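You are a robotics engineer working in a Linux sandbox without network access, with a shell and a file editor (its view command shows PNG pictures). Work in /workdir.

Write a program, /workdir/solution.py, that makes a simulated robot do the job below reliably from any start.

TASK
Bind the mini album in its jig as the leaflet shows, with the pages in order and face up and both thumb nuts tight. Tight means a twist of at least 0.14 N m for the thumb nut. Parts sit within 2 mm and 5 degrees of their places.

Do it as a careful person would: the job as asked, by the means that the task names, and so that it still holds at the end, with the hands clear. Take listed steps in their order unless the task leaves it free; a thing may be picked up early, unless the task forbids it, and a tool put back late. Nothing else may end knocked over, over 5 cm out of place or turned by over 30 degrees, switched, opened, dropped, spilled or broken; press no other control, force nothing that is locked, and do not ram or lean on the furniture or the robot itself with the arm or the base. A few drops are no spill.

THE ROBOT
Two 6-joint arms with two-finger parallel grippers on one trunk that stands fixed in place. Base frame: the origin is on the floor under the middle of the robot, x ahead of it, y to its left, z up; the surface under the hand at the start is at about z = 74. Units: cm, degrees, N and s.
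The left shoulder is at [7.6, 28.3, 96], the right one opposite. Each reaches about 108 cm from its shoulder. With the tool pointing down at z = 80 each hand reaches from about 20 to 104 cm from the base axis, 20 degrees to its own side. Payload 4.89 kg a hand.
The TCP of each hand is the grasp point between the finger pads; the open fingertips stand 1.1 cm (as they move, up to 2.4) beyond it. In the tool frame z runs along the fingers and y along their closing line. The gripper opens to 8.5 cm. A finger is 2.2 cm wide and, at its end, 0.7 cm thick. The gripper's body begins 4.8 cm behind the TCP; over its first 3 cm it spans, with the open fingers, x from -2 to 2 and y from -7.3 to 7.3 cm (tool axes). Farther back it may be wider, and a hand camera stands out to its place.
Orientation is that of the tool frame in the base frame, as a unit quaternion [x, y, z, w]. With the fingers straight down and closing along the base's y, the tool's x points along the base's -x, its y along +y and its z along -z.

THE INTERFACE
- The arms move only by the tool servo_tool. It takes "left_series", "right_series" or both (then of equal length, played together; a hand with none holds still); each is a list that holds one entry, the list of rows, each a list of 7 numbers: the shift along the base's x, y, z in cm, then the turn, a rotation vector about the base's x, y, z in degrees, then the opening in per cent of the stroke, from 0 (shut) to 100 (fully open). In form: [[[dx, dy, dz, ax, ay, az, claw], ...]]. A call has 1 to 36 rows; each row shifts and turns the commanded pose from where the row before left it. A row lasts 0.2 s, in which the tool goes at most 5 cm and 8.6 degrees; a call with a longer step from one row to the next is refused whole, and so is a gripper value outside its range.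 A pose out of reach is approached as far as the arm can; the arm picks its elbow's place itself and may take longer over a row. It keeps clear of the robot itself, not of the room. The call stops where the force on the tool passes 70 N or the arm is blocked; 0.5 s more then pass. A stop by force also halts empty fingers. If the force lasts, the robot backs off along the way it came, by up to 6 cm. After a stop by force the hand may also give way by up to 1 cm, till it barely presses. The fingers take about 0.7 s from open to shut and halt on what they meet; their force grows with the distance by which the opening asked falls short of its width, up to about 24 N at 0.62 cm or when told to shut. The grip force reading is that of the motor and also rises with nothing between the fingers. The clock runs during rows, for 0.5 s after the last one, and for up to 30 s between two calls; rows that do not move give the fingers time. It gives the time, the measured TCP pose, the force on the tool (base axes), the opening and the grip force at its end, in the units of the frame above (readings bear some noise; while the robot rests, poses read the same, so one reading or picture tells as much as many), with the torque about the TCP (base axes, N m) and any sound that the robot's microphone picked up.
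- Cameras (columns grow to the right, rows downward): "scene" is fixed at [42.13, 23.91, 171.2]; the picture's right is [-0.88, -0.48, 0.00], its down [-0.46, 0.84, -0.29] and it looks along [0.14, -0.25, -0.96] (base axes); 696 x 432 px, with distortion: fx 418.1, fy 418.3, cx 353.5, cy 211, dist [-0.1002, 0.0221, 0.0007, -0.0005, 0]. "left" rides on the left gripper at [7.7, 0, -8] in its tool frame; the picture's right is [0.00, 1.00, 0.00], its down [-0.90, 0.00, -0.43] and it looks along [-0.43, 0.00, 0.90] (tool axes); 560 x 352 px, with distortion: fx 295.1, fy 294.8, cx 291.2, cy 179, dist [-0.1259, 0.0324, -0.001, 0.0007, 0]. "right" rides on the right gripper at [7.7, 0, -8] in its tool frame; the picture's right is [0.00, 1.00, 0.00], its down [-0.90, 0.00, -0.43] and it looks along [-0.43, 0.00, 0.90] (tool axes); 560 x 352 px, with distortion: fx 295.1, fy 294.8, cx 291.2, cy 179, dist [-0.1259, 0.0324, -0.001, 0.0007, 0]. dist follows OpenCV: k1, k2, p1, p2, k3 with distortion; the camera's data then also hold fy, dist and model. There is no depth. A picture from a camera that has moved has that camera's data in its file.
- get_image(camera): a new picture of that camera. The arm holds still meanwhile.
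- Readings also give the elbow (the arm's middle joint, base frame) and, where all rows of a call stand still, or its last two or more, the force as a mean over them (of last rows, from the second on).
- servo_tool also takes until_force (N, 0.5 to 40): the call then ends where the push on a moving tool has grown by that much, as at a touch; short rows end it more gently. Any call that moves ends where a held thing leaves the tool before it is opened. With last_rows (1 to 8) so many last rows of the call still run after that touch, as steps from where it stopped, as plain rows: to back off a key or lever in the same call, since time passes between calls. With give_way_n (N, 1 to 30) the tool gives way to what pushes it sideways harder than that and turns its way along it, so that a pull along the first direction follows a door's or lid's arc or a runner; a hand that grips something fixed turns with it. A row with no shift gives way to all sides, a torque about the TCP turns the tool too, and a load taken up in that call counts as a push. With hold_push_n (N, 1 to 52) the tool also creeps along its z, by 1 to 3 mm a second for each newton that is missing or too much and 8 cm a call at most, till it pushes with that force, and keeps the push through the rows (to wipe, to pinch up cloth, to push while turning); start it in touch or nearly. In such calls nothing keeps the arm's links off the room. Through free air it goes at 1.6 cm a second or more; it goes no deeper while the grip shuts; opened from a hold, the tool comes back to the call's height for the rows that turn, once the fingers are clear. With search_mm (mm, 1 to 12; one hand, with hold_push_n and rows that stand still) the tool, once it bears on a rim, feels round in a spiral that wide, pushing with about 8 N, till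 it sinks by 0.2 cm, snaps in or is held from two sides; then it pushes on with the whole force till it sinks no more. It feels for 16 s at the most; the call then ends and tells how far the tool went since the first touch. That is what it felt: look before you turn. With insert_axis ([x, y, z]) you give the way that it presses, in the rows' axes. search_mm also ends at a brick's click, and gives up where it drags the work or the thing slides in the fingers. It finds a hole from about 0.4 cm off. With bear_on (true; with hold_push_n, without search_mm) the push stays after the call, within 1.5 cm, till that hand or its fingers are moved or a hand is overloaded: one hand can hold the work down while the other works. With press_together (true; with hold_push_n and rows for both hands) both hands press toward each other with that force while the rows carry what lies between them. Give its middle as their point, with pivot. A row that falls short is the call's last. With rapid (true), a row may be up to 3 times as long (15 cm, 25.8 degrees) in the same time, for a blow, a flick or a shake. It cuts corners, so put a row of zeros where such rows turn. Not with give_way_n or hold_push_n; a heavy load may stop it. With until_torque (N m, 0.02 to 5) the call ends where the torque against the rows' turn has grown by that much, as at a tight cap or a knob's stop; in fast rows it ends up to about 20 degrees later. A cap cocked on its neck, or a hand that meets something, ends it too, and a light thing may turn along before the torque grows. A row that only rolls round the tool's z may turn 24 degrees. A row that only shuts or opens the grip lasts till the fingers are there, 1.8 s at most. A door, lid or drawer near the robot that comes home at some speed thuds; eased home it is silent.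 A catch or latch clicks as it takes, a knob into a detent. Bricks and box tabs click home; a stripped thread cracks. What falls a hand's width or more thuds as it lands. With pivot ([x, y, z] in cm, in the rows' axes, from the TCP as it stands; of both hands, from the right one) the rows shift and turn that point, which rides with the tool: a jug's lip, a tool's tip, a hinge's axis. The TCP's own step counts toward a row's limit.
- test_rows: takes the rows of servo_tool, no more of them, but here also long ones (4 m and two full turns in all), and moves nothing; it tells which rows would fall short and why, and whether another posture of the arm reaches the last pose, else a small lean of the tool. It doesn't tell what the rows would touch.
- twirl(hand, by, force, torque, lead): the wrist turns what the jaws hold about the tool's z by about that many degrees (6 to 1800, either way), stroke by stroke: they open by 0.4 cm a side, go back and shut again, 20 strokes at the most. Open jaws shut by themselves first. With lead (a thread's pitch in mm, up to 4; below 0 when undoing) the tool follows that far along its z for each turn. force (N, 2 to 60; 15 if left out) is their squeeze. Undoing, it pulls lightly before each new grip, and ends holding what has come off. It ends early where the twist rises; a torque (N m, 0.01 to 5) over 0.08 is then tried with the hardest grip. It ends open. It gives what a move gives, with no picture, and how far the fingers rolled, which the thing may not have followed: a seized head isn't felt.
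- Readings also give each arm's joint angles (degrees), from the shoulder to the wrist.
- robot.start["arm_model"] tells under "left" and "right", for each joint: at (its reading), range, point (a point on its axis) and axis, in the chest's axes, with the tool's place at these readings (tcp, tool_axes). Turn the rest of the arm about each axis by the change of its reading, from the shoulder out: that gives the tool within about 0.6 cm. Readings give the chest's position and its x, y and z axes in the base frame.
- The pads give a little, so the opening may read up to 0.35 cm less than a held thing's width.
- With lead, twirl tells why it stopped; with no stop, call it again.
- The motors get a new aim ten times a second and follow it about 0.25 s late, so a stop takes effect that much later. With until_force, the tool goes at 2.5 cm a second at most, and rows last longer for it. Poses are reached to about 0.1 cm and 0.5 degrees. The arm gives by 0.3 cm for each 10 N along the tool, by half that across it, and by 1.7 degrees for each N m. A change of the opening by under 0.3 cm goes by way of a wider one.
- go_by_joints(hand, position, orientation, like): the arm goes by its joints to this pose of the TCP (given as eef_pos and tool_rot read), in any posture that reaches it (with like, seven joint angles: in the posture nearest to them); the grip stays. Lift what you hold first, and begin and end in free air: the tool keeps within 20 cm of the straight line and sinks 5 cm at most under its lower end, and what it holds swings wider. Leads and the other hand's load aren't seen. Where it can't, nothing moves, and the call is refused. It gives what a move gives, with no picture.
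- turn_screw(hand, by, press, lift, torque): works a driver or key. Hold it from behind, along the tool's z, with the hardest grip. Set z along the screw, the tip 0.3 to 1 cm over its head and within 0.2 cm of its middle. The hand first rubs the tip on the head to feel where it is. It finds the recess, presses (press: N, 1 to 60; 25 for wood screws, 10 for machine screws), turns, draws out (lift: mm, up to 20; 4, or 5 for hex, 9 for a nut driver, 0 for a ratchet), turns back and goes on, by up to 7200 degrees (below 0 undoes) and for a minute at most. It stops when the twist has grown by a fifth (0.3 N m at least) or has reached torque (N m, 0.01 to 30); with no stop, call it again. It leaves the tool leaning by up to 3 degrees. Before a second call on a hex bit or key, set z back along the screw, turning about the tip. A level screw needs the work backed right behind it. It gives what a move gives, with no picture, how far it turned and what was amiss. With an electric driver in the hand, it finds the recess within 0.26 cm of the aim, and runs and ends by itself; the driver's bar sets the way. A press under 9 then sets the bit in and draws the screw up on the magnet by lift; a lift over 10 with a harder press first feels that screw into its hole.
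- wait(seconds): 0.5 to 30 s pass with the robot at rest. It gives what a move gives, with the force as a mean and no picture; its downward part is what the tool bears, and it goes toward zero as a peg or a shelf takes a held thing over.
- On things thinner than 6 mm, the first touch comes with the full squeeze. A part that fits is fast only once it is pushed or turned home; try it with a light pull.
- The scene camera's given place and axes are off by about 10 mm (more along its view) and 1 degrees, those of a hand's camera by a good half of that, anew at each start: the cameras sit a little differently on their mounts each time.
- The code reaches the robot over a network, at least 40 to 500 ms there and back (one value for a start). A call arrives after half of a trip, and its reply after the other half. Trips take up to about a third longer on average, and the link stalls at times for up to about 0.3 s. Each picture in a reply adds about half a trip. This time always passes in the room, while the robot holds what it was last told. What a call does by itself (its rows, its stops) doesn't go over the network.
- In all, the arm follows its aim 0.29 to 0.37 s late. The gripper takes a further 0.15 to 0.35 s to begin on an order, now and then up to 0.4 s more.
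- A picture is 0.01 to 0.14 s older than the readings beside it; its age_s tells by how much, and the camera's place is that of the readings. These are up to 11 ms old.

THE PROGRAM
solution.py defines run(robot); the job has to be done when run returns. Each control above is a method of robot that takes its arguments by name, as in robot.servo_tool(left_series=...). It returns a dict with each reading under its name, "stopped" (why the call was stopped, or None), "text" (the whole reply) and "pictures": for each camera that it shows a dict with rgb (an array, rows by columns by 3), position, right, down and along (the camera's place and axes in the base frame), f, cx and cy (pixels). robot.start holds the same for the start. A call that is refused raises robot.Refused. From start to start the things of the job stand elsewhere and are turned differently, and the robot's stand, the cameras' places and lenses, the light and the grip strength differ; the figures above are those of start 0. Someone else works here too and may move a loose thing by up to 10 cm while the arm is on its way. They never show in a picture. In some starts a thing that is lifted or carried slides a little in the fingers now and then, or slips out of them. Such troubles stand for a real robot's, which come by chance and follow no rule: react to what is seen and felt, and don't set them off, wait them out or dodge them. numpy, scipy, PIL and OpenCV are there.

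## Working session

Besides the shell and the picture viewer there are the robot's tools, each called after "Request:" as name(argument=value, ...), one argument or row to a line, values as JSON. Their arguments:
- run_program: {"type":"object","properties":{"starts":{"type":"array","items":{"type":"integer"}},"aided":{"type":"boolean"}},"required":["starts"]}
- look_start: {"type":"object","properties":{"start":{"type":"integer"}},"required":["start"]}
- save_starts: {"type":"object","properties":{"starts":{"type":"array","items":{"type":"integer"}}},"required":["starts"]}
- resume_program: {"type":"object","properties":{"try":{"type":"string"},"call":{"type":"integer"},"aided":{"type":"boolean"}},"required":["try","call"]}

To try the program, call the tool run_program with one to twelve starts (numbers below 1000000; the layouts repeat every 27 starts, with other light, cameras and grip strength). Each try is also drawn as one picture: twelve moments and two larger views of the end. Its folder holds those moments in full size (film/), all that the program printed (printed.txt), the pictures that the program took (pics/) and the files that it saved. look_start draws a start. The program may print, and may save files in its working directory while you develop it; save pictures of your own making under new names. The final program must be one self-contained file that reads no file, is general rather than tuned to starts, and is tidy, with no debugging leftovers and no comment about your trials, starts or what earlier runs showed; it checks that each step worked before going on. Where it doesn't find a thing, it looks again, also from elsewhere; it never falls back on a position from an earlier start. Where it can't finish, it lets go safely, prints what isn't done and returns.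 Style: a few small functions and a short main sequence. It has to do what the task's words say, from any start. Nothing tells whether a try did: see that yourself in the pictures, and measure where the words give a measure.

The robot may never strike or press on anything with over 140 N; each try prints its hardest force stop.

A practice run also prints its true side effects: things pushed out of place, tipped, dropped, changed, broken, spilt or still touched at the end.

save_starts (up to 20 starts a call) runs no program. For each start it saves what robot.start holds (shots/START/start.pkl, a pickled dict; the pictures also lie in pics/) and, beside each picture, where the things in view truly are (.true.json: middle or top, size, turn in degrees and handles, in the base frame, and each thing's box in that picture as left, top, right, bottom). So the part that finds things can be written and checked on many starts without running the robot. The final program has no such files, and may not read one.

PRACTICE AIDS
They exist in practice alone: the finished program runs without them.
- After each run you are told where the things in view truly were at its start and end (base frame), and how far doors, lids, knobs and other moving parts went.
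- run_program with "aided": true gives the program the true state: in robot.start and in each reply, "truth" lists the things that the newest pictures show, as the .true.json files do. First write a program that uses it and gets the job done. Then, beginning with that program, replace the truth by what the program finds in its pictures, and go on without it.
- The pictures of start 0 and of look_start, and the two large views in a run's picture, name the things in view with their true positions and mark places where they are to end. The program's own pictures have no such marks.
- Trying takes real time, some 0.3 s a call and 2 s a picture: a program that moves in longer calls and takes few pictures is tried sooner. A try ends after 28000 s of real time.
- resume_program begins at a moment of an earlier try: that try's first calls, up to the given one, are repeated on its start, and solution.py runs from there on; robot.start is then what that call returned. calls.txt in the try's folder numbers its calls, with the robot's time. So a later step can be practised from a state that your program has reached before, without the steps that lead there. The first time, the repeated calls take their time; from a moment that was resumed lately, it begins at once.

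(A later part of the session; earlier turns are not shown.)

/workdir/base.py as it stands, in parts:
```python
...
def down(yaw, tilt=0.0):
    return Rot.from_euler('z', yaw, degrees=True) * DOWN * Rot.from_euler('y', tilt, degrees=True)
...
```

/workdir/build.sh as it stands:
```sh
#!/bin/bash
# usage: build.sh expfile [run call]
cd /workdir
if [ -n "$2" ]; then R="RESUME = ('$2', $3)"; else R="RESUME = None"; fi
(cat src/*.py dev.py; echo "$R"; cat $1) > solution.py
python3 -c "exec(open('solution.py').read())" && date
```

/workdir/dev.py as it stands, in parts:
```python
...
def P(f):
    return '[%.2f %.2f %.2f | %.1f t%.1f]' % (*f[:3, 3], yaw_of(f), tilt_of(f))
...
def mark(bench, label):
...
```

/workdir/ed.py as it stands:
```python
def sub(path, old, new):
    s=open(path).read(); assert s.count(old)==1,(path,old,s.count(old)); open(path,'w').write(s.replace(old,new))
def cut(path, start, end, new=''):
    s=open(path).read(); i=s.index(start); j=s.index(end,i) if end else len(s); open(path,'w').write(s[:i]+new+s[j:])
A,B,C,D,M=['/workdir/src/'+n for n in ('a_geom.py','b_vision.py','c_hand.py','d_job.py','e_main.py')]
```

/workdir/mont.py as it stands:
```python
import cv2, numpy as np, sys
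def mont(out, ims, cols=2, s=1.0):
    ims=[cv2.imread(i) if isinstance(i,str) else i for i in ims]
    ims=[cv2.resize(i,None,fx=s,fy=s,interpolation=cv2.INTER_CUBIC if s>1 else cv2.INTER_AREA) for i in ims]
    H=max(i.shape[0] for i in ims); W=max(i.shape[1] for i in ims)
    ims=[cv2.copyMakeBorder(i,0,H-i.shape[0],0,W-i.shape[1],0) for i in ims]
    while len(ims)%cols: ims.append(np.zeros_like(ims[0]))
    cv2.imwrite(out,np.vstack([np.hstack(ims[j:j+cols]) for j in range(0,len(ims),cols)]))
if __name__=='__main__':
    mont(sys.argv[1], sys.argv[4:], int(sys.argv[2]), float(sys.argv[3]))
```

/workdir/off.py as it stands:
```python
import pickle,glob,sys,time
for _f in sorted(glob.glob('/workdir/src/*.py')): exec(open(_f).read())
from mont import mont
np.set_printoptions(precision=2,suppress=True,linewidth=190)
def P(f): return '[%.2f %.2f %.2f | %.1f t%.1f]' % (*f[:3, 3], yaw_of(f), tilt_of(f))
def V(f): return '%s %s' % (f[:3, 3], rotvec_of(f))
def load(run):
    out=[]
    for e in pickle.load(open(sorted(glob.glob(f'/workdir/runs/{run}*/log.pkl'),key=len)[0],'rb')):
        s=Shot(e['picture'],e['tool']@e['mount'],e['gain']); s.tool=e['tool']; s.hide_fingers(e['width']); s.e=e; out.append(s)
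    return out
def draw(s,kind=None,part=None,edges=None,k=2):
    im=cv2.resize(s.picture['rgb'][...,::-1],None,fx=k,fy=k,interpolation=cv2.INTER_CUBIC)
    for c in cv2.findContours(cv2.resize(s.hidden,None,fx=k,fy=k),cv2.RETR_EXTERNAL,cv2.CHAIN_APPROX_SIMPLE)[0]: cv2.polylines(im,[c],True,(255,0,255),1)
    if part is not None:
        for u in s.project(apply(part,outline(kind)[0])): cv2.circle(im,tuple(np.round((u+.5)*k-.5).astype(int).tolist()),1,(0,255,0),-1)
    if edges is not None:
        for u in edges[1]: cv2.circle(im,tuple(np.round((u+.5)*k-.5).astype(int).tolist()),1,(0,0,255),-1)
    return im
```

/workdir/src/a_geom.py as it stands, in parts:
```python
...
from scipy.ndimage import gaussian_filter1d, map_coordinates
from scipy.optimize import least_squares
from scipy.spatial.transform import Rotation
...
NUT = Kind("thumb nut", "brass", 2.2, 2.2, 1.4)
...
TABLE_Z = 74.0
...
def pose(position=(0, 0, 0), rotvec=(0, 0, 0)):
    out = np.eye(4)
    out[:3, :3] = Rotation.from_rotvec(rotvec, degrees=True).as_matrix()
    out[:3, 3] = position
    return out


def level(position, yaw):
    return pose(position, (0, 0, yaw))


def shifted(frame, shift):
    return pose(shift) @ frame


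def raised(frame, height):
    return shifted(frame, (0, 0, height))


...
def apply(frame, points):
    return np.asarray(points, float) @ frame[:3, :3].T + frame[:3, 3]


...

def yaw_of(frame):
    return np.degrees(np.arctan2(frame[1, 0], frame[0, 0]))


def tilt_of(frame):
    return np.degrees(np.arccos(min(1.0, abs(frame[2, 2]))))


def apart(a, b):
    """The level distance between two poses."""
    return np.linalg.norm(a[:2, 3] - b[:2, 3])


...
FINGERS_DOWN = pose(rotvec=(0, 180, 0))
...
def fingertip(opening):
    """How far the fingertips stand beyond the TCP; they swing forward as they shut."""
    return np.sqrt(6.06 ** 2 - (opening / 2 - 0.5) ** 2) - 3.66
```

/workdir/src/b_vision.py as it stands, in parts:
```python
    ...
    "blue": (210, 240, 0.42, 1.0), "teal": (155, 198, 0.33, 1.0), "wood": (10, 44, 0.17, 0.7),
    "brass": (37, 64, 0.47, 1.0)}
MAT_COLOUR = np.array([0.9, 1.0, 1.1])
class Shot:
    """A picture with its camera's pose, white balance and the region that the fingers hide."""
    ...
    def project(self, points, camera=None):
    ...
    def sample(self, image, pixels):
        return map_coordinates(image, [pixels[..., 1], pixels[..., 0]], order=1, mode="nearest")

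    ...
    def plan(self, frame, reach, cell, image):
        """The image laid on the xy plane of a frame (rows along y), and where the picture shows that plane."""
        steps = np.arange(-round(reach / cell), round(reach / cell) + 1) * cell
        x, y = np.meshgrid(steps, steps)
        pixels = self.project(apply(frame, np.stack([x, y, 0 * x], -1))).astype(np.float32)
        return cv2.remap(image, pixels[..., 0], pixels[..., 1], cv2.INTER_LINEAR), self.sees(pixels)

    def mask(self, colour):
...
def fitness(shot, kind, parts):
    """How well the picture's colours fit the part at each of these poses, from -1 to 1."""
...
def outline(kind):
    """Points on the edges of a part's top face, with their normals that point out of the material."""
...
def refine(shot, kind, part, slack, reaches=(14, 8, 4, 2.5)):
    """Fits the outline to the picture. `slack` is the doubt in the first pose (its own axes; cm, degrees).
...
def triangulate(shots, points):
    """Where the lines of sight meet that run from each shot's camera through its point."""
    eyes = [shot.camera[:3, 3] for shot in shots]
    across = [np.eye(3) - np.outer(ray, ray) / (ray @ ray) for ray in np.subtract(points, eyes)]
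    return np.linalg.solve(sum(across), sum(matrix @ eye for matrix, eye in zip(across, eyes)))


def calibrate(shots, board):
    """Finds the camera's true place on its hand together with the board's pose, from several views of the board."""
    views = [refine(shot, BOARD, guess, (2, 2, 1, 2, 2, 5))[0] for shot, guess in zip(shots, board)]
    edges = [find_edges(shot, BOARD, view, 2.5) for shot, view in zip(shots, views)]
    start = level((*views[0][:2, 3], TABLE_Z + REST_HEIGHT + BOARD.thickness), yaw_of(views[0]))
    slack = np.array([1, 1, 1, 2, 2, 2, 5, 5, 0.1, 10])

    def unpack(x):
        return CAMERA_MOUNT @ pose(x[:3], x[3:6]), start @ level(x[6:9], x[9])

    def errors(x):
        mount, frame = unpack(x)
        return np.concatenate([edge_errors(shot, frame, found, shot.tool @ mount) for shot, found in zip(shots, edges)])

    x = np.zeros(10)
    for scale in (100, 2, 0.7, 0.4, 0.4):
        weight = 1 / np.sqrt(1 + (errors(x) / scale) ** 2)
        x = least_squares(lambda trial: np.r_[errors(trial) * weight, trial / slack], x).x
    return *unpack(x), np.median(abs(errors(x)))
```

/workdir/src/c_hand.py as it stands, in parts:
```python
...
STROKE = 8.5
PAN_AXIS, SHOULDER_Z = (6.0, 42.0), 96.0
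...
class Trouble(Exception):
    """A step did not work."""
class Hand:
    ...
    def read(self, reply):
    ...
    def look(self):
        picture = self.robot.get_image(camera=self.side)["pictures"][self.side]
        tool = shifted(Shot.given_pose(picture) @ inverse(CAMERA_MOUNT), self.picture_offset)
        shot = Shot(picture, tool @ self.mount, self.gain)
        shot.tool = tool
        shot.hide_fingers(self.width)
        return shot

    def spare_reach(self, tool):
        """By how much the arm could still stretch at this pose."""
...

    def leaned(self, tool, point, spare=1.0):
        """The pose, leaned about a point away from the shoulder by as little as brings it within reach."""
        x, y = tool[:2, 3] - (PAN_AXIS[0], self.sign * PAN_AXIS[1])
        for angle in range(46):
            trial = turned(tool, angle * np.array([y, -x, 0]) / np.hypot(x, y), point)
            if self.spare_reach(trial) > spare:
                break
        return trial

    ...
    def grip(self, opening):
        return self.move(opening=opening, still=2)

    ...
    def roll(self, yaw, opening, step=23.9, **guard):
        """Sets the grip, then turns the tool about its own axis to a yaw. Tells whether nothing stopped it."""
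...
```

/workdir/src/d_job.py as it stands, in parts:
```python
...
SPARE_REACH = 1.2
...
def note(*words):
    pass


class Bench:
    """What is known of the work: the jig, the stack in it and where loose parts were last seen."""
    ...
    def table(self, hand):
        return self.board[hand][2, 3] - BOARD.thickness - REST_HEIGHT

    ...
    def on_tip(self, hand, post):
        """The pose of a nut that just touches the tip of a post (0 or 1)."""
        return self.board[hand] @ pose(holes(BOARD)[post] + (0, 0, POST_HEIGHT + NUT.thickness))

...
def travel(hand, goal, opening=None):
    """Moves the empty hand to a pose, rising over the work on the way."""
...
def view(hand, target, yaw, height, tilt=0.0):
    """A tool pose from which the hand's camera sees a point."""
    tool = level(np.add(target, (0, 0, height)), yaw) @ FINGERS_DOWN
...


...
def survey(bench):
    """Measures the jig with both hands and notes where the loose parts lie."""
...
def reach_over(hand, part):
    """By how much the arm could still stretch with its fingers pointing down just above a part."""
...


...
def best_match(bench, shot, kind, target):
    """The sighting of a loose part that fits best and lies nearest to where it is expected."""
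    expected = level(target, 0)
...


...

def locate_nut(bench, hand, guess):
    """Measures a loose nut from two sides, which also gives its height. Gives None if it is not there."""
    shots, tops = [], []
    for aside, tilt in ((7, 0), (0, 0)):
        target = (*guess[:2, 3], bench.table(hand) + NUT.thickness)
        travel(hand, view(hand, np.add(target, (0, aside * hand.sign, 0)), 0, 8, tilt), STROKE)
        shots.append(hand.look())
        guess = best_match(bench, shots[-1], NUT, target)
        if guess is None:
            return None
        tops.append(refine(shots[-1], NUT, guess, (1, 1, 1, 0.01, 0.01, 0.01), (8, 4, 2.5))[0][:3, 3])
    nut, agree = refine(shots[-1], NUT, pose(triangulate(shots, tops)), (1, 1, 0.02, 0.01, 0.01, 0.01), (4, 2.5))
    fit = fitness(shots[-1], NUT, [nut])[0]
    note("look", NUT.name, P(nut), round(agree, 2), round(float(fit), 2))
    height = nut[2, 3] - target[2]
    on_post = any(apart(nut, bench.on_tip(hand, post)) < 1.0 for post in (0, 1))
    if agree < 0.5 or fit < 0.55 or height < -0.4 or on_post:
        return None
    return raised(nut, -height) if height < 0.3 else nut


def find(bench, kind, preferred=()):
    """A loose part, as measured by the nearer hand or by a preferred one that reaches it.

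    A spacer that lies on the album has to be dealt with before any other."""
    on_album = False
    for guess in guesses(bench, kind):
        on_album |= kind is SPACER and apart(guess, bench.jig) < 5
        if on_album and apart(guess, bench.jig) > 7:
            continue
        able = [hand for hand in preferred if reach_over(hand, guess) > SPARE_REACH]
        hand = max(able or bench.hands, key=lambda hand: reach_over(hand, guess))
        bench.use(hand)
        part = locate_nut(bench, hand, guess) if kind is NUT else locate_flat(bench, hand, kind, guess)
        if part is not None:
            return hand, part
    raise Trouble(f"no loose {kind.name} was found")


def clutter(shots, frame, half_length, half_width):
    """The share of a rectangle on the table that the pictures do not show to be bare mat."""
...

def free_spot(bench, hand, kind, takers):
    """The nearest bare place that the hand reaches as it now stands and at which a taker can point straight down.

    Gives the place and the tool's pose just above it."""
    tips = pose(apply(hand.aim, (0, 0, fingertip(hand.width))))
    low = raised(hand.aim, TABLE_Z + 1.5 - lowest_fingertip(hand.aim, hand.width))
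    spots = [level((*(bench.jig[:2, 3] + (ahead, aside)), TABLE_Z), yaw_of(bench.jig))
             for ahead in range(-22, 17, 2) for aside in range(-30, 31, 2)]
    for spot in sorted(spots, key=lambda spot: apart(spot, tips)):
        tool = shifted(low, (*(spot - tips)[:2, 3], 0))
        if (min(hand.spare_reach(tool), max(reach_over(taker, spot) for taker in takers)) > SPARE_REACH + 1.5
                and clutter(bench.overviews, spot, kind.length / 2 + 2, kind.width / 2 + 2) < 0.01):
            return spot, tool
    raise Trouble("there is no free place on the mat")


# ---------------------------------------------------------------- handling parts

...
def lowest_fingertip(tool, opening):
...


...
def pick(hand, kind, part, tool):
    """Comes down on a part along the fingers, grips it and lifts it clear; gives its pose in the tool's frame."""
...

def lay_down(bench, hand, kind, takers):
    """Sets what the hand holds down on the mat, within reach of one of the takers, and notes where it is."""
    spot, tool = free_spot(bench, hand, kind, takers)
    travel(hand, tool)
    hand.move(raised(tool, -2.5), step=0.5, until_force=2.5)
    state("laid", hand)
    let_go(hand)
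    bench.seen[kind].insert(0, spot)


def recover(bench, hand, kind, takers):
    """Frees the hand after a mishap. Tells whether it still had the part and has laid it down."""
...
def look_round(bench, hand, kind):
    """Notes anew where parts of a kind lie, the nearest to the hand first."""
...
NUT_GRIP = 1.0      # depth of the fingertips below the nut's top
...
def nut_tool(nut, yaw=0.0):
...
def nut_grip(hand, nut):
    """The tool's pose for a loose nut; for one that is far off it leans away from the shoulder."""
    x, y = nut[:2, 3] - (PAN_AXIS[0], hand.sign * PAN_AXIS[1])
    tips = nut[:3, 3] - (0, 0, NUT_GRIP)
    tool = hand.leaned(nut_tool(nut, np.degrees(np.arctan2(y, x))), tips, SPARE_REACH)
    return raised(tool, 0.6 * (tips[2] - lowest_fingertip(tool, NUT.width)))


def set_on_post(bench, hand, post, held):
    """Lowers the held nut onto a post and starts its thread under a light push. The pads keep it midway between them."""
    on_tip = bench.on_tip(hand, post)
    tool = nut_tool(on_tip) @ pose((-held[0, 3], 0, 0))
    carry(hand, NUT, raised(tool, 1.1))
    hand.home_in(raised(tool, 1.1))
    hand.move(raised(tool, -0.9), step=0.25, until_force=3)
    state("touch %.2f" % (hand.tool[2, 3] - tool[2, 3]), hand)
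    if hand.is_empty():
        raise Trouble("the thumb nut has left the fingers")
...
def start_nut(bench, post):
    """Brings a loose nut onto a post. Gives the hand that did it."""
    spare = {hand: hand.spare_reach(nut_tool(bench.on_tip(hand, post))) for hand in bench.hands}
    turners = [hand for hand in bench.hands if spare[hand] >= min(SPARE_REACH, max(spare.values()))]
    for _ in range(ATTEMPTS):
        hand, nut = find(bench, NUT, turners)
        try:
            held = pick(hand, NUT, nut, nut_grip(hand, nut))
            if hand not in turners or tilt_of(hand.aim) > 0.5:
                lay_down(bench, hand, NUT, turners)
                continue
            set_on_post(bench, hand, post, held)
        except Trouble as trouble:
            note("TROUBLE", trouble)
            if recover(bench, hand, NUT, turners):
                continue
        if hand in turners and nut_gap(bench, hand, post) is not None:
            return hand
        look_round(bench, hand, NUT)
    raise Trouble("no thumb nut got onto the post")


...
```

```bash
cd /workdir; cat > /tmp/v.py <<'E'
exec(open('/workdir/off.py').read())
L=load('022_start14')
ims=[]
for i,s in enumerate(L):
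    if s.e['who']=='locate_nut':
        c=s.project(np.array([97.7,13.8,75.1]))
        if i>len(L)-60 and (c>30).all() and (c<s.size-30).all():
            x,y=c.astype(int); print(i,s.e['side'],s.camera[:3,3],s.e.get('notes'))
            ims.append(cv2.resize(s.picture['rgb'][y-30:y+30,x-30:x+30,::-1],None,fx=4,fy=4,interpolation=cv2.INTER_CUBIC))
            ims.append(cv2.resize(cv2.cvtColor((s.mask('brass')[y-30:y+30,x-30:x+30]*255).astype(np.uint8),cv2.COLOR_GRAY2BGR),None,fx=4,fy=4))
mont('my/t.png',ims[:24],8)
E
python3 /tmp/v.py | cut -c1-150 | head -12;  awk '/MARK.*fasten/{p=1} p' runs/022_start14/notes.txt | head -9 | cut -c1-200
```

```text
45 left [88.22 15.32 89.1 ] None
46 left [87.31  8.69 88.24] ['look thumb nut [99.64 7.08 75.26 | -0.0 t0.0] 1.0 0.79', 'TROUBLE the left arm was stopped on its way: stopped in row 8 
60 left [87.93 21.15 90.11] None
61 left [87.11 14.81 89.6 ] ['look thumb nut [97.86 13.84 75.02 | 0.0 t0.0] 0.29 0.6']
64 left [87.79 21.75 90.12] None
65 left [87.02 15.01 89.56] ['look thumb nut [98.18 13.55 74.72 | 0.0 t0.0] 0.25 0.59']
70 left [78.73 14.35 90.83] None
71 left [87.15 14.77 89.44] ['look thumb nut [97.52 13.79 75.55 | 0.0 t0.0] 0.29 0.62']
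73 left [78.73 14.59 90.83] None
74 left [87.26 14.78 89.4 ] ['look thumb nut [98.02 13.70 75.03 | -0.0 t0.0] 0.33 0.61']
MARK 192 fasten 0 t=314 cpu=18
look thumb nut [99.64 7.08 75.26 | -0.0 t0.0] 1.0 0.79
above [-0.03 -0.13 -0.11] [97.95  7.57 79.23] F [-0.2  0.1  0. ] w 3.59 
grip [98.88  7.26 76.67] F [0.08 0.   0.12] w 2.2 
TROUBLE the left arm was stopped on its way: stopped in row 8 (left hand): the held thing left the tool; the commanded pose is now the measured one
nut [0. 0. 0.] [0. 0. 0.] 0.0 [0.21]
look thumb nut [62.29 -3.16 75.29 | -0.0 t0.0] 1.0 1.0
above [-0.09  0.02 -0.01] [62.2  -3.14 79.45] F [-0.4  0.7  0.8] w 3.48 
grip [62.29 -3.18 76.62] F [ 0.07 -0.06  0.02] w 2.14 
```

View /workdir/my/t.png

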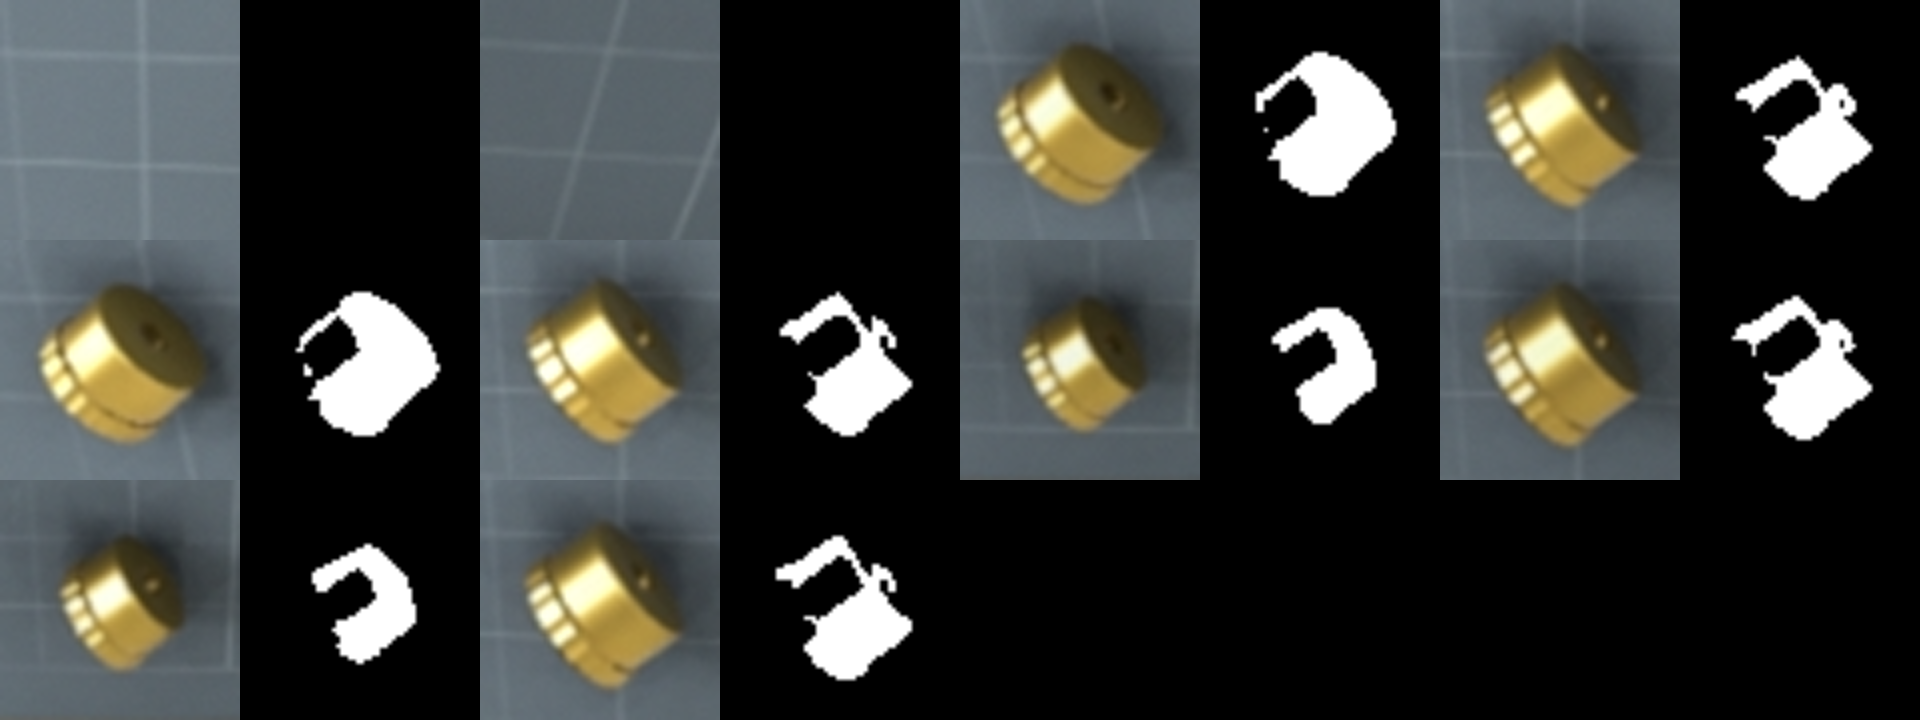

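```bash
cd /workdir; python3 - <<'E'
exec(open('/workdir/ed.py').read())
sub(B,'''"brass": (37, 64, 0.47, 1.0)}''','''"brass": (37, 64, 0.47, 1.0), "warm": (15, 110, 0.05, 1.0)}''')
sub(B,'''def calibrate(shots, board):''','''def lying_nut(shots, middle):
    """Fits a nut that lies on its side near a point. Gives the pose of one end and how well it fills the silhouettes."""
    masks = [cv2.morphologyEx(shot.mask("warm"), cv2.MORPH_CLOSE, np.ones((7, 7))) for shot in shots]
    rims = np.vstack([outline(NUT)[0], outline(NUT)[0] - (0, 0, NUT.thickness)])

    def end(x):
        return level(x[:3], x[3]) @ pose((NUT.thickness / 2, 0, 0), (0, 90, 0))

    def overlap(shot, mask, nut):
        hull = cv2.convexHull(shot.project(apply(nut, rims)).astype(np.float32))[:, 0]
        inner, outer = (hull.mean(0) + scale * (np.linspace(hull, np.roll(hull, 1, 0), 4) - hull.mean(0)) for scale in (0.9, 1.15))
        return shot.sample(mask, inner).mean() - shot.sample(mask, outer).mean()

    fits = [minimize(lambda x: -np.mean([overlap(shot, mask, end(x)) for shot, mask in zip(shots, masks)]), (*middle, yaw),
                     method="Nelder-Mead", options={"initial_simplex": (*middle, yaw) + np.eye(5, 4) * (0.5, 0.5, 0.3, 25), "maxfev": 150})
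            for yaw in (0, 45, 90, 135)]
    best = min(fits, key=lambda fit: fit.fun)
    return end(best.x), -best.fun


def hole_contrast(shot, face):
    """How far the middle of a nut's end face departs from an even shading."""
    values = shot.plan(face, 0.5, 0.05, shot.hsv[..., 2])[0]
    x, y = np.mgrid[-1:1:21j, -1:1:21j]
    inside = np.hypot(x, y) <= 1
    shading = np.stack([x[inside], y[inside], np.ones(inside.sum())], 1)
    return np.std(values[inside] - shading @ np.linalg.lstsq(shading, values[inside], rcond=None)[0]) / values[inside].mean()


def calibrate(shots, board):''')
sub(A,'import least_squares','import least_squares, minimize')
E
cat > /tmp/v.py <<'E'
exec(open('/workdir/off.py').read())
import re,os
L=load('022_start14'); ims=[]
for i,g in ((60,(97.86,13.84)),(64,(98.18,13.55)),(70,(97.52,13.79)),(73,(98.02,13.7))):
    t=time.time(); n,q=lying_nut(L[i:i+2],(*g,75.1)); other=n@pose((0,0,-1.4),(180,0,0))
    print(apply(n,(0,0,-0.7)),np.degrees(np.arctan2(n[1,2],n[0,2])),q,time.time()-t)
    for s in L[i:i+2]:
        f=max((n,other),key=lambda f:(s.camera-f)[:3,3]@f[:3,2]); d=(s.camera-f)[:3,3]
        print('   facing',d@f[:3,2]/np.linalg.norm(d),hole_contrast(s,f))
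        x,y=s.project(n[:3,3]).astype(int)*4; ims.append(draw(s,NUT,f,None,4)[y-120:y+120,x-120:x+120])
mont('my/t.png',ims,8)
c=[]
for r in sorted(glob.glob('runs/022_*')):
    raw=pickle.load(open(r+'/log.pkl','rb'))
    for i,e in enumerate(raw):
        if e['who']=='locate_nut' and e.get('notes'):
            n=[float(x) for x in re.findall(r'-?\d+\.?\d*',e['notes'][0])]
            if n[-2]>0.6:
                ss=[]
                for e2 in raw[i-1:i+1]:
                    s=Shot(e2['picture'],e2['tool']@e2['mount'],e2['gain']); ss.append(s)
                c.append((hole_contrast(ss[1],pose(n[:3])),lying_nut(ss,np.add(n[:3],(0,0,-0.3)))[1]))
print(np.round(np.array(c).T,3).tolist())
E
python3 /tmp/v.py
```

```text
[97.81 13.77 74.97] 125.44234943506261 0.9473167657852173 0.2027418613433838
   facing 0.5776314586747047 0.09150887893836449
   facing 0.3549124052560501 0.16710360867991234
[97.79 13.8  75.  ] 129.58940798346657 0.9533705711364746 0.20102190971374512
   facing 0.6094167271998048 0.0647743016560785
   facing 0.397241428350733 0.13136633597886466
[97.91 13.82 74.84] 126.61424421442828 0.9801832437515259 0.2012791633605957
   facing 0.45294748393129014 0.05545125076486904
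   facing 0.3620970931665613 0.1434529730085668
[98.   13.77 74.71] 128.21733406933686 0.9873985052108765 0.20319533348083496
   facing 0.47854167173865075 0.13841504777396116
   facing 0.3753982522168676 0.1439779030146957
[[0.008, 0.011, 0.014, 0.015, 0.019, 0.01, 0.008, 0.017, 0.019, 0.01, 0.018, 0.017, 0.01, 0.018, 0.019, 0.017, 0.014, 0.01, 0.012, 0.008, 0.016, 0.019, 0.013, 0.011, 0.017, 0.012, 0.01, 0.019, 0.022], [0.888, 0.881, 0.95, 0.865, 0.855, 0.964, 0.774, 0.878, 0.871, 0.967, 0.866, 0.899, 0.968, 0.883, 0.903, 0.863, 0.876, 0.904, 0.87, 0.58, 0.811, 0.471, 0.956, 0.883, 0.901, 0.952, 0.901, 0.888, 0.86]]
```

View /workdir/my/t.png

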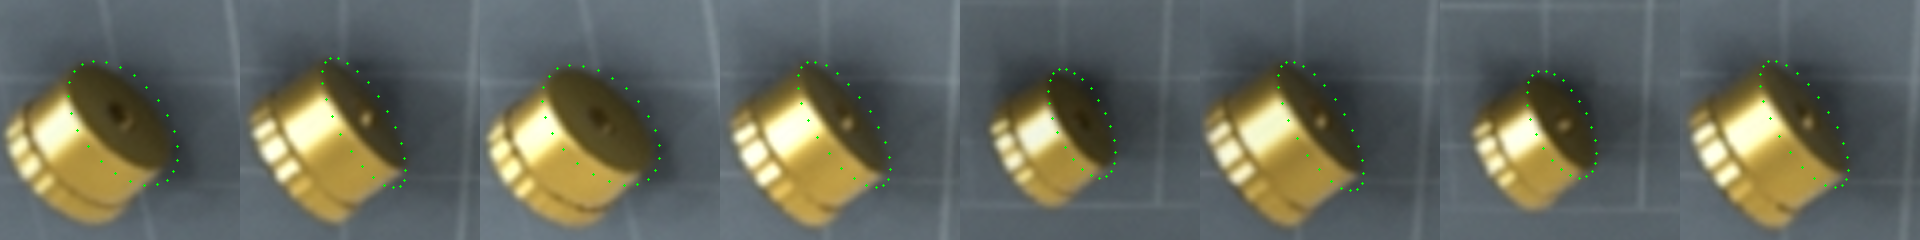

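```bash
cd /workdir; python3 - <<'E'
exec(open('/workdir/ed.py').read())
cut(B,'def hole_contrast','def calibrate','''def closed_end(shot, face):
    """The pose of a nut's closed end: that of the face in view if its middle is evenly shaded, else that of the other."""
    x, y = np.mgrid[-1:1:19j, -1:1:19j]
    inside = np.hypot(x, y) <= 1
    values = shot.plan(face, 0.45, 0.05, shot.hsv[..., 2])[0][inside]
    slopes = np.stack([x[inside], y[inside], np.ones(len(values))], 1)
    contrast = np.std(values - slopes @ np.linalg.lstsq(slopes, values, rcond=None)[0]) / values.mean()
    note("hole", round(contrast, 3))
    return face if contrast < 0.05 else other_end(face)


''')
sub(B,'''def lying_nut(shots, middle):
    """Fits a nut that lies on its side near a point. Gives the pose of one end and how well it fills the silhouettes."""''','''def other_end(face):
    return face @ pose((0, 0, -NUT.thickness), (180, 0, 0))


def lying_nut(shots, middle):
    """Fits a nut that lies on its side near a point.

    Gives the pose of the end that faces the last camera and how well the nut fills its silhouettes."""''')
sub(B,'''    return end(best.x), -best.fun
''','''    eye = shots[-1].camera[:3, 3]
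    return max((end(best.x), other_end(end(best.x))), key=lambda face: (eye - face[:3, 3]) @ face[:3, 2]), -best.fun
''')
cut(D,'def locate_nut','def find(','''def locate_lying_nut(hand, shots, middle):
    """Measures a nut that lies on its side, with one more look straight at one end."""
    face, fit = lying_nut(shots, middle)
    if fit > 0.6:
        middle = apply(face, (0, 0, -NUT.thickness / 2))
        travel(hand, view(hand, middle, heading(-face[:2, 2]), 5, -15), STROKE)
        shots = shots + [hand.look()]
        face, fit = lying_nut(shots, middle)
    note("lying", P(face), round(heading(face[:2, 2])), round(fit, 2))
    return closed_end(shots[-1], face) if fit > 0.6 else None


def locate_nut(bench, hand, guess):
    """Measures a loose nut from two sides, which also gives its height. Gives None if it is not there."""
    shots, tops = [], []
    for aside in (7, 0):
        target = (*guess[:2, 3], bench.table(hand) + NUT.thickness)
        travel(hand, view(hand, np.add(target, (0, aside * hand.sign, 0)), 0, 8), STROKE)
        shots.append(hand.look())
        guess = best_match(bench, shots[-1], NUT, target)
        if guess is None:
            return None
        tops.append(refine(shots[-1], NUT, guess, (1, 1, 1, 0.01, 0.01, 0.01), (8, 4, 2.5))[0][:3, 3])
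    nut, agree = refine(shots[-1], NUT, pose(triangulate(shots, tops)), (1, 1, 0.02, 0.01, 0.01, 0.01), (4, 2.5))
    fit = fitness(shots[-1], NUT, [nut])[0]
    note("look", NUT.name, P(nut), round(agree, 2), round(float(fit), 2))
    height = nut[2, 3] - target[2]
    if any(apart(nut, bench.on_tip(hand, post)) < 1.0 for post in (0, 1)):
        return None
    if agree < 0.65 or fit < 0.55 or height < -0.4:
        return locate_lying_nut(hand, shots, nut[:3, 3])
    return closed_end(shots[-1], raised(nut, -height) if height < 0.3 else nut)


''')
sub(A,'''def yaw_of(frame):
    return np.degrees(np.arctan2(frame[1, 0], frame[0, 0]))
''','''def heading(direction):
    return np.degrees(np.arctan2(direction[1], direction[0]))


def yaw_of(frame):
    return heading(frame[:2, 0])
''')
cut(D,'def free_spot','# ---------------------------------------------------------------- handling','''def free_spot(bench, hand, kind, takers, attitude):
    """The nearest bare place that the hand reaches in this attitude and at which a taker can point straight down.

    Gives the place and the tool's pose just above it."""
    tips = pose(apply(attitude, (0, 0, fingertip(hand.width))))
    low = raised(attitude, TABLE_Z + 2.0 - lowest_fingertip(attitude, hand.width))
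    room = np.array([kind.length, kind.width]) / 2 + ((11, 3) if tilt_of(attitude) > 45 else 2)
    spots = [level((*(bench.jig[:2, 3] + (ahead, aside)), TABLE_Z), yaw_of(bench.jig))
             for ahead in range(-20, 17, 2) for aside in range(-30, 31, 2)]
    for spot in sorted(spots, key=lambda spot: apart(spot, tips)):
        tool = shifted(low, (*(spot - tips)[:2, 3], 0))
        if (min(hand.spare_reach(tool), max(reach_over(taker, spot) for taker in takers)) > SPARE_REACH + 1.5
                and clutter(bench.overviews, spot, *room) < 0.01):
            return spot, tool
    raise Trouble("there is no free place on the mat")


''')
sub(D,'def lay_down(bench, hand, kind, takers):','def lay_down(bench, hand, kind, takers, attitude):')
sub(D,'free_spot(bench, hand, kind, takers)\n','free_spot(bench, hand, kind, takers, attitude)\n')
sub(D,'raised(tool, -2.5), step=0.5','raised(tool, -3.0), step=0.5')
sub(D,'''            lay_down(bench, hand, kind, takers)
''','''            lay_down(bench, hand, kind, takers, hand.aim)
''')
sub(D,'''    x, y = nut[:2, 3] - (PAN_AXIS[0], hand.sign * PAN_AXIS[1])
    tips = nut[:3, 3] - (0, 0, NUT_GRIP)
    tool = hand.leaned(nut_tool(nut, np.degrees(np.arctan2(y, x))), tips, SPARE_REACH)
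    return raised(tool, 0.6 * (tips[2] - lowest_fingertip(tool, NUT.width)))
''','''    tips = nut[:3, 3] - (0, 0, NUT_GRIP)
    tool = hand.leaned(nut_tool(nut, heading(hand.outward(nut))), tips, SPARE_REACH)
    return raised(tool, 0.6 * (tips[2] - lowest_fingertip(tool, NUT.width)))


def turn_over(bench, hand, nut, takers):
    """Gives a fallen nut a quarter turn: from its head onto its side, or from its side onto its foot."""
    middle, lying = apply(nut, (0, 0, -NUT.thickness / 2)), tilt_of(nut) > 45
    tool = level(middle, heading(-nut[:2, 2] if lying else hand.outward(nut))) @ FINGERS_DOWN
    tool = hand.leaned(tool @ pose(rotvec=(0, -25, 0)) @ pose((0, 0, 0.4 - fingertip(NUT.width))), middle, SPARE_REACH)
    ground = middle[2] - (NUT.width if lying else NUT.thickness) / 2
    pick(hand, NUT, nut, raised(tool, max(0.0, ground + 0.2 - lowest_fingertip(tool, NUT.width))))
    lay_down(bench, hand, NUT, takers, level(middle, 90 * hand.sign) @ FINGERS_DOWN @ pose(rotvec=(0, 55, 0)))
''')
sub(D,'''            held = pick(hand, NUT, nut, nut_grip(hand, nut))
''','''            if nut[2, 2] < 0.7:
                turn_over(bench, hand, nut, turners)
                continue
            held = pick(hand, NUT, nut, nut_grip(hand, nut))
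''')
sub(D,'lay_down(bench, hand, NUT, turners)\n','lay_down(bench, hand, NUT, turners, hand.aim)\n')
sub(C,'''    def leaned(self''','''    def outward(self, place):
        """The level direction from the shoulder to a place."""
        way = place[:2, 3] - (PAN_AXIS[0], self.sign * PAN_AXIS[1])
        return way / np.linalg.norm(way)

    def leaned(self''')
sub(C,'''        x, y = tool[:2, 3] - (PAN_AXIS[0], self.sign * PAN_AXIS[1])
''','''        x, y = self.outward(tool)
''')
sub(C,'angle * np.array([y, -x, 0]) / np.hypot(x, y)','(angle * y, -angle * x, 0)')
E
cat > exp7.py <<'E'
def main(robot):
    bench = Bench(robot); survey(bench); mark(bench, 'nuts')
    rng = np.random.default_rng(int(abs(robot.start['right_eef_pos'][0]) * 100))
    def right(label):
        out = []
        for _ in range(5):
            hand, nut = find(bench, NUT, bench.hands)
            out.append('%.0f' % np.degrees(np.arccos(np.clip(nut[2, 2], -1, 1))))
            if nut[2, 2] > 0.7: break
            try: turn_over(bench, hand, nut, bench.hands)
            except Trouble as t:
                out.append(str(t)[:40])
                if not recover(bench, hand, NUT, bench.hands): look_round(bench, hand, NUT)
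        print(label, *out)
        return hand, nut
    hand, nut = right('start')
    turn_over(bench, hand, nut, bench.hands)
    hand, nut = find(bench, NUT, bench.hands); print('lying?', nut[2, 2])
    if tilt_of(nut) > 45: turn_over(bench, hand, other_end(nut), bench.hands)
    hand, nut = right('head')
    for _ in range(2):
        pick(hand, NUT, nut, nut_grip(hand, nut))
        goal = bench.jig[:3, 3] + (rng.choice([-9, 9]), rng.uniform(-8, 8), 0); goal[2] = 83.5
        tool = hand.leaned(level(goal, rng.uniform(-80, 80)) @ FINGERS_DOWN @ pose(rotvec=(0, rng.uniform(25, 45), 0)), goal)
        travel(hand, tool); hand.grip(4); look_round(bench, hand, NUT)
        hand, nut = right('drop')
E
./build.sh exp7.py
```

```text
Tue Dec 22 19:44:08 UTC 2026
```

Request:
run_program(
  starts=[0,3,5,14,18,9],
)

```text
start 0: the program ran to its end; ended at 86 s after 55 calls; force stops 0; side effects: none; picture: runs/027_start0/film.png
truly, at the start (base frame, cm): album page middle [54.5, -22.5, 75.4], turned -83.0 degrees; spacer strip middle [75.6, 15.8, 75.3], turned -106.0 degrees; album page middle [68.6, 17.9, 75.4], turned -106.0 degrees; spacer strip middle [71.9, -20.2, 75.3], turned -83.0 degrees; album page middle [52.5, 22.7, 75.4], turned -106.0 degrees; spacer strip middle [77.1, -19.5, 75.3], turned -83.0 degrees; album page middle [60.6, 20.3, 75.3], turned -106.0 degrees; album cover middle [63.4, -21.3, 75.3], turned -83.0 degrees; thumb nut middle [84.6, 25.1, 74.7], turned 131.0 degrees; thumb nut middle [79.4, -4.0, 74.7], turned -101.0 degrees; ribbed rest middle [65.4, -21.0, 74.6], turned -83.0 degrees; album back board middle [66.1, -2.0, 76.8], turned -90.0 degrees; ribbed rest middle [63.3, 19.5, 74.6], turned -106.0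 degrees
truly, at the end (base frame, cm): album page middle [54.5, -22.5, 75.4], turned -83.0 degrees; spacer strip middle [75.6, 15.8, 75.3], turned -106.0 degrees; album page middle [68.6, 17.9, 75.4], turned -106.0 degrees; spacer strip middle [71.9, -20.2, 75.3], turned -83.0 degrees; album page middle [52.5, 22.7, 75.4], turned -106.0 degrees; spacer strip middle [77.1, -19.5, 75.3], turned -83.0 degrees; album cover middle [63.4, -21.3, 75.3], turned -83.0 degrees; thumb nut middle [59.8, 3.8, 74.7], turned -149.0 degrees; thumb nut middle [79.4, -4.0, 74.7], turned -101.0 degrees; album back board middle [66.1, -2.0, 76.8], turned -90.0 degrees; ribbed rest middle [63.3, 19.5, 74.6], turned -106.0 degrees; ribbed rest middle [65.4, -21.0, 74.6], turned -83.0 degrees; house roof middle [68.7, -65.5, 77.9], turned -90.0 degrees; clock tower middle [56.7, -69.0, 76.0], turned -90.0 degrees; leaflet middle [100.6, -2.1, 87.1], turned -90.0 degrees
start 0
Traceback (most recent call last):
  File "solution.py", line 1385, in run
    try: main(Counted(robot))
         ~~~~^^^^^^^^^^^^^^^^
  File "solution.py", line 1406, in main
    turn_over(bench, hand, nut, bench.hands)
    ~~~~~~~~~^^^^^^^^^^^^^^^^^^^^^^^^^^^^^^^
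  File "solution.py", line 1146, in turn_over
    lay_down(bench, hand, NUT, takers, level(middle, 90 * hand.sign) @ FINGERS_DOWN @ pose(rotvec=(0, 55, 0)))
    ~~~~~~~~^^^^^^^^^^^^^^^^^^^^^^^^^^^^^^^^^^^^^^^^^^^^^^^^^^^^^^^^^^^^^^^^^^^^^^^^^^^^^^^^^^^^^^^^^^^^^^^^^^
  File "solution.py", line 1002, in lay_down
    travel(hand, tool)
    ~~~~~~^^^^^^^^^^^^
  File "solution.py", line 681, in travel
    raise Trouble(f"the {hand.side} arm was stopped on its way: {hand.stopped}")
<run_path>.Trouble: the left arm was stopped on its way: stopped in row 21 (left hand): the held thing left the tool; the commanded pose is now the measured one

start 3: the program ran to its end; ended at 410 s after 230 calls; force stops 0; side effects: none; picture: runs/027_start3/film.png
truly, at the start (base frame, cm): album page middle [66.3, -25.1, 75.4], turned -108.0 degrees; spacer strip middle [92.9, 20.5, 75.3], turned -94.0 degrees; album page middle [85.7, 21.0, 75.4], turned -94.0 degrees; spacer strip middle [83.0, -30.5, 75.3], turned -108.0 degrees; album page middle [68.9, 22.3, 75.4], turned -94.0 degrees; spacer strip middle [88.1, -32.1, 75.3], turned -108.0 degrees; album page middle [77.3, 21.7, 75.3], turned -94.0 degrees; album cover middle [74.9, -27.9, 75.3], turned -108.0 degrees; thumb nut middle [82.0, 10.4, 74.7], turned 80.0 degrees; thumb nut middle [82.1, -14.4, 74.7], turned 72.0 degrees; ribbed rest middle [76.8, -28.5, 74.6], turned -108.0 degrees; ribbed rest middle [80.2, 21.4, 74.6], turned -94.0 degrees; album back board middle [76.1, -2.0, 76.8], turned -90.0 degrees
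truly, at the end (base frame, cm): album page middle [66.3, -25.1, 75.4], turned -108.0 degrees; spacer strip middle [92.9, 20.5, 75.3], turned -94.0 degrees; album page middle [85.7, 21.0, 75.4], turned -94.0 degrees; spacer strip middle [83.0, -30.5, 75.3], turned -108.0 degrees; album page middle [68.9, 22.3, 75.4], turned -94.0 degrees; spacer strip middle [88.1, -32.1, 75.3], turned -108.0 degrees; album page middle [77.3, 21.7, 75.3], turned -94.0 degrees; album cover middle [74.9, -27.9, 75.3], turned -108.0 degrees; thumb nut middle [84.6, -12.2, 75.1], turned -138.0 degrees; thumb nut middle [66.0, 0.4, 74.7], turned -99.0 degrees; album back board middle [76.1, -2.0, 76.8], turned -90.0 degrees; ribbed rest middle [80.2, 21.4, 74.6], turned -94.0 degrees; ribbed rest middle [76.8, -28.5, 74.6], turned -108.0 degrees; leaflet middle [109.3, 4.2, 87.1], turned -86.0 degrees
start 0
lying? 2.220446049250313e-16
head 180 90 the right arm was stopped on its way: st 180 90 0
drop 0
drop 90 the grip on the thumb nut failed 90 180 90 0

start 5: the program ran to its end; ended at 225 s after 131 calls; force stops 0; side effects: none; picture: runs/027_start5/film.png
truly, at the start (base frame, cm): album page middle [72.3, -26.6, 75.4], turned -87.0 degrees; spacer strip middle [90.9, 29.5, 75.3], turned -71.0 degrees; album page middle [84.0, 27.2, 75.4], turned -71.0 degrees; spacer strip middle [89.7, -25.8, 75.3], turned -87.0 degrees; album page middle [68.1, 21.8, 75.4], turned -71.0 degrees; spacer strip middle [95.0, -25.5, 75.3], turned -87.0 degrees; album page middle [76.0, 24.5, 75.3], turned -71.0 degrees; album cover middle [81.3, -26.2, 75.3], turned -87.0 degrees; thumb nut middle [76.7, -15.6, 74.7], turned 103.0 degrees; thumb nut middle [94.9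, -0.2, 74.7], turned 160.0 degrees; ribbed rest middle [78.8, 25.4, 74.6], turned -71.0 degrees; ribbed rest middle [83.3, -26.1, 74.6], turned -87.0 degrees; album back board middle [81.1, -2.0, 76.8], turned -90.0 degrees
truly, at the end (base frame, cm): album page middle [72.3, -26.6, 75.4], turned -87.0 degrees; spacer strip middle [90.9, 29.5, 75.3], turned -71.0 degrees; album page middle [84.0, 27.2, 75.4], turned -71.0 degrees; spacer strip middle [89.7, -25.8, 75.3], turned -87.0 degrees; album page middle [68.1, 21.8, 75.4], turned -71.0 degrees; spacer strip middle [95.0, -25.5, 75.3], turned -87.0 degrees; album page middle [76.0, 24.5, 75.3], turned -71.0 degrees; album cover middle [81.3, -26.2, 75.3], turned -87.0 degrees; thumb nut middle [76.7, -15.6, 74.7], turned 103.0 degrees; thumb nut middle [67.5, -10.3, 74.7], turned -91.0 degrees; ribbed rest middle [83.3, -26.1, 74.6], turned -87.0 degrees; album back board middle [81.1, -2.0, 76.8], turned -90.0 degrees; ribbed rest middle [78.8, 25.4, 74.6], turned -71.0 degrees; leaflet middle [116.7, -9.7, 87.1], turned -91.0 degrees
start 0
lying? -2.2204460492503128e-16
head 180 90 0
drop 0
drop 0

start 14: the program ran to its end; ended at 186 s after 107 calls; force stops 0; side effects: al nut0 is still touched; picture: runs/027_start14/film.png
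truly, at the start (base frame, cm): album page middle [70.0, -18.0, 75.4], turned -95.0 degrees; spacer strip middle [97.6, 32.3, 75.3], turned -81.0 degrees; album page middle [90.4, 31.1, 75.4], turned -81.0 degrees; spacer strip middle [87.4, -19.6, 75.3], turned -95.0 degrees; album page middle [73.8, 28.4, 75.4], turned -81.0 degrees; spacer strip middle [92.7, -20.1, 75.3], turned -95.0 degrees; album page middle [82.1, 29.8, 75.3], turned -81.0 degrees; album cover middle [79.0, -18.8, 75.3], turned -95.0 degrees; thumb nut middle [99.6, 7.1, 74.7], turned -111.0 degrees; thumb nut middle [62.3, -3.2, 74.7], turned -19.0 degrees; ribbed rest middle [81.0, -19.0, 74.6], turned -95.0 degrees; album back board middle [81.1, 3.0, 76.8], turned -90.0 degrees; ribbed rest middle [84.9, 30.2, 74.6], turned -81.0 degrees
truly, at the end (base frame, cm): album page middle [70.0, -18.0, 75.4], turned -95.0 degrees; spacer strip middle [97.6, 32.3, 75.3], turned -81.0 degrees; album page middle [90.4, 31.1, 75.4], turned -81.0 degrees; spacer strip middle [87.4, -19.6, 75.3], turned -95.0 degrees; album page middle [73.8, 28.4, 75.4], turned -81.0 degrees; spacer strip middle [92.7, -20.1, 75.3], turned -95.0 degrees; album page middle [82.1, 29.8, 75.3], turned -81.0 degrees; album cover middle [79.0, -18.8, 75.3], turned -95.0 degrees; thumb nut middle [89.0, -2.5, 81.4], turned -142.0 degrees; thumb nut middle [62.3, -3.2, 74.7], turned -19.0 degrees; album back board middle [81.1, 3.0, 76.8], turned -90.0 degrees; ribbed rest middle [81.0, -19.0, 74.6], turned -95.0 degrees; leaflet middle [115.0, -2.7, 87.1], turned -87.0 degrees; ribbed rest middle [84.9, 30.2, 74.6], turned -81.0 degrees; clock tower middle [71.7, -64.0, 76.0], turned -90.0 degrees; house roof middle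 [83.7, -60.5, 77.9], turned -90.0 degrees
start 0
lying? 2.220446049250313e-16
head 180 90 0
Traceback (most recent call last):
  File "solution.py", line 1385, in run
    try: main(Counted(robot))
         ~~~~^^^^^^^^^^^^^^^^
  File "solution.py", line 1414, in main
    travel(hand, tool); hand.grip(4); look_round(bench, hand, NUT)
    ~~~~~~^^^^^^^^^^^^
  File "solution.py", line 681, in travel
    raise Trouble(f"the {hand.side} arm was stopped on its way: {hand.stopped}")
<run_path>.Trouble: the left arm was stopped on its way: it fell short

start 18: the program ran to its end; ended at 240 s after 142 calls; force stops 0; side effects: none; picture: runs/027_start18/film.png
truly, at the start (base frame, cm): album page middle [74.9, -22.0, 75.4], turned -94.0 degrees; spacer strip middle [100.9, 21.8, 75.3], turned -92.0 degrees; album page middle [93.6, 22.1, 75.4], turned -92.0 degrees; spacer strip middle [92.3, -23.0, 75.3], turned -94.0 degrees; album page middle [76.8, 22.8, 75.4], turned -92.0 degrees; spacer strip middle [97.6, -23.4, 75.3], turned -94.0 degrees; album page middle [85.2, 22.4, 75.3], turned -92.0 degrees; album cover middle [83.8, -22.5, 75.3], turned -94.0 degrees; thumb nut middle [75.3, -10.2, 74.7], turned 107.0 degrees; thumb nut middle [96.1, -2.2, 74.7], turned -17.0 degrees; ribbed rest middle [85.8, -22.6, 74.6], turned -94.0 degrees; album back board middle [86.1, -2.0, 76.8], turned -90.0 degrees; ribbed rest middle [88.1, 22.3, 74.6], turned -92.0 degrees
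truly, at the end (base frame, cm): album page middle [74.9, -22.0, 75.4], turned -94.0 degrees; spacer strip middle [100.9, 21.8, 75.3], turned -92.0 degrees; album page middle [93.6, 22.1, 75.4], turned -92.0 degrees; spacer strip middle [92.3, -23.0, 75.3], turned -94.0 degrees; album page middle [76.8, 22.8, 75.4], turned -92.0 degrees; spacer strip middle [97.6, -23.4, 75.3], turned -94.0 degrees; album page middle [85.2, 22.4, 75.3], turned -92.0 degrees; album cover middle [83.8, -22.5, 75.3], turned -94.0 degrees; thumb nut middle [72.1, 4.0, 74.7], turned -156.0 degrees; thumb nut middle [92.7, 2.6, 75.1], turned 11.0 degrees; album back board middle [86.1, -2.0, 76.8], turned -90.0 degrees; ribbed rest middle [88.1, 22.3, 74.6], turned -92.0 degrees; ribbed rest middle [85.8, -22.6, 74.6], turned -94.0 degrees
start 0
lying? -2.2204460492503128e-16
head 180 the left arm was stopped on its way: sto 0
drop 0
drop 180 90 0

start 9: the program ran to its end; ended at 345 s after 181 calls; force stops 0; side effects: none; picture: runs/027_start9/film.png
truly, at the start (base frame, cm): album page middle [61.8, -25.1, 75.4], turned -88.0 degrees; spacer strip middle [89.5, 28.9, 75.3], turned -92.0 degrees; album page middle [82.2, 29.1, 75.4], turned -92.0 degrees; spacer strip middle [79.3, -24.5, 75.3], turned -88.0 degrees; album page middle [65.4, 29.7, 75.4], turned -92.0 degrees; spacer strip middle [84.6, -24.3, 75.3], turned -88.0 degrees; album page middle [73.8, 29.4, 75.3], turned -92.0 degrees; album cover middle [70.8, -24.8, 75.3], turned -88.0 degrees; thumb nut middle [53.8, 25.6, 74.7], turned -79.0 degrees; thumb nut middle [57.6, -8.8, 74.7], turned 43.0 degrees; ribbed rest middle [76.7, 29.3, 74.6], turned -92.0 degrees; album back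 board middle [71.1, 3.0, 76.8], turned -90.0 degrees; ribbed rest middle [72.8, -24.7, 74.6], turned -88.0 degrees
truly, at the end (base frame, cm): album page middle [61.8, -25.1, 75.4], turned -88.0 degrees; spacer strip middle [89.5, 28.9, 75.3], turned -92.0 degrees; album page middle [82.2, 29.1, 75.4], turned -92.0 degrees; spacer strip middle [79.3, -24.5, 75.3], turned -88.0 degrees; album page middle [65.4, 29.7, 75.4], turned -92.0 degrees; spacer strip middle [84.6, -24.3, 75.3], turned -88.0 degrees; album page middle [73.8, 29.4, 75.3], turned -92.0 degrees; album cover middle [70.8, -24.8, 75.3], turned -88.0 degrees; thumb nut middle [56.5, 12.2, 75.1], turned 84.0 degrees; thumb nut middle [83.1, 0.8, 74.7], turned 8.0 degrees; album back board middle [71.1, 3.0, 76.8], turned -90.0 degrees; leaflet middle [106.3, 13.9, 87.1], turned -89.0 degrees; ribbed rest middle [72.8, -24.7, 74.6], turned -88.0 degrees; ribbed rest middle [76.7, 29.3, 74.6], turned -92.0 degrees; clock tower middle [61.7, -64.0, 76.0], turned -90.0 degrees; house roof middle [73.7, -60.5, 77.9], turned -90.0 degrees
start 0
lying? 2.220446049250313e-16
head 180 90 0
drop 0
drop 90 90 0
```

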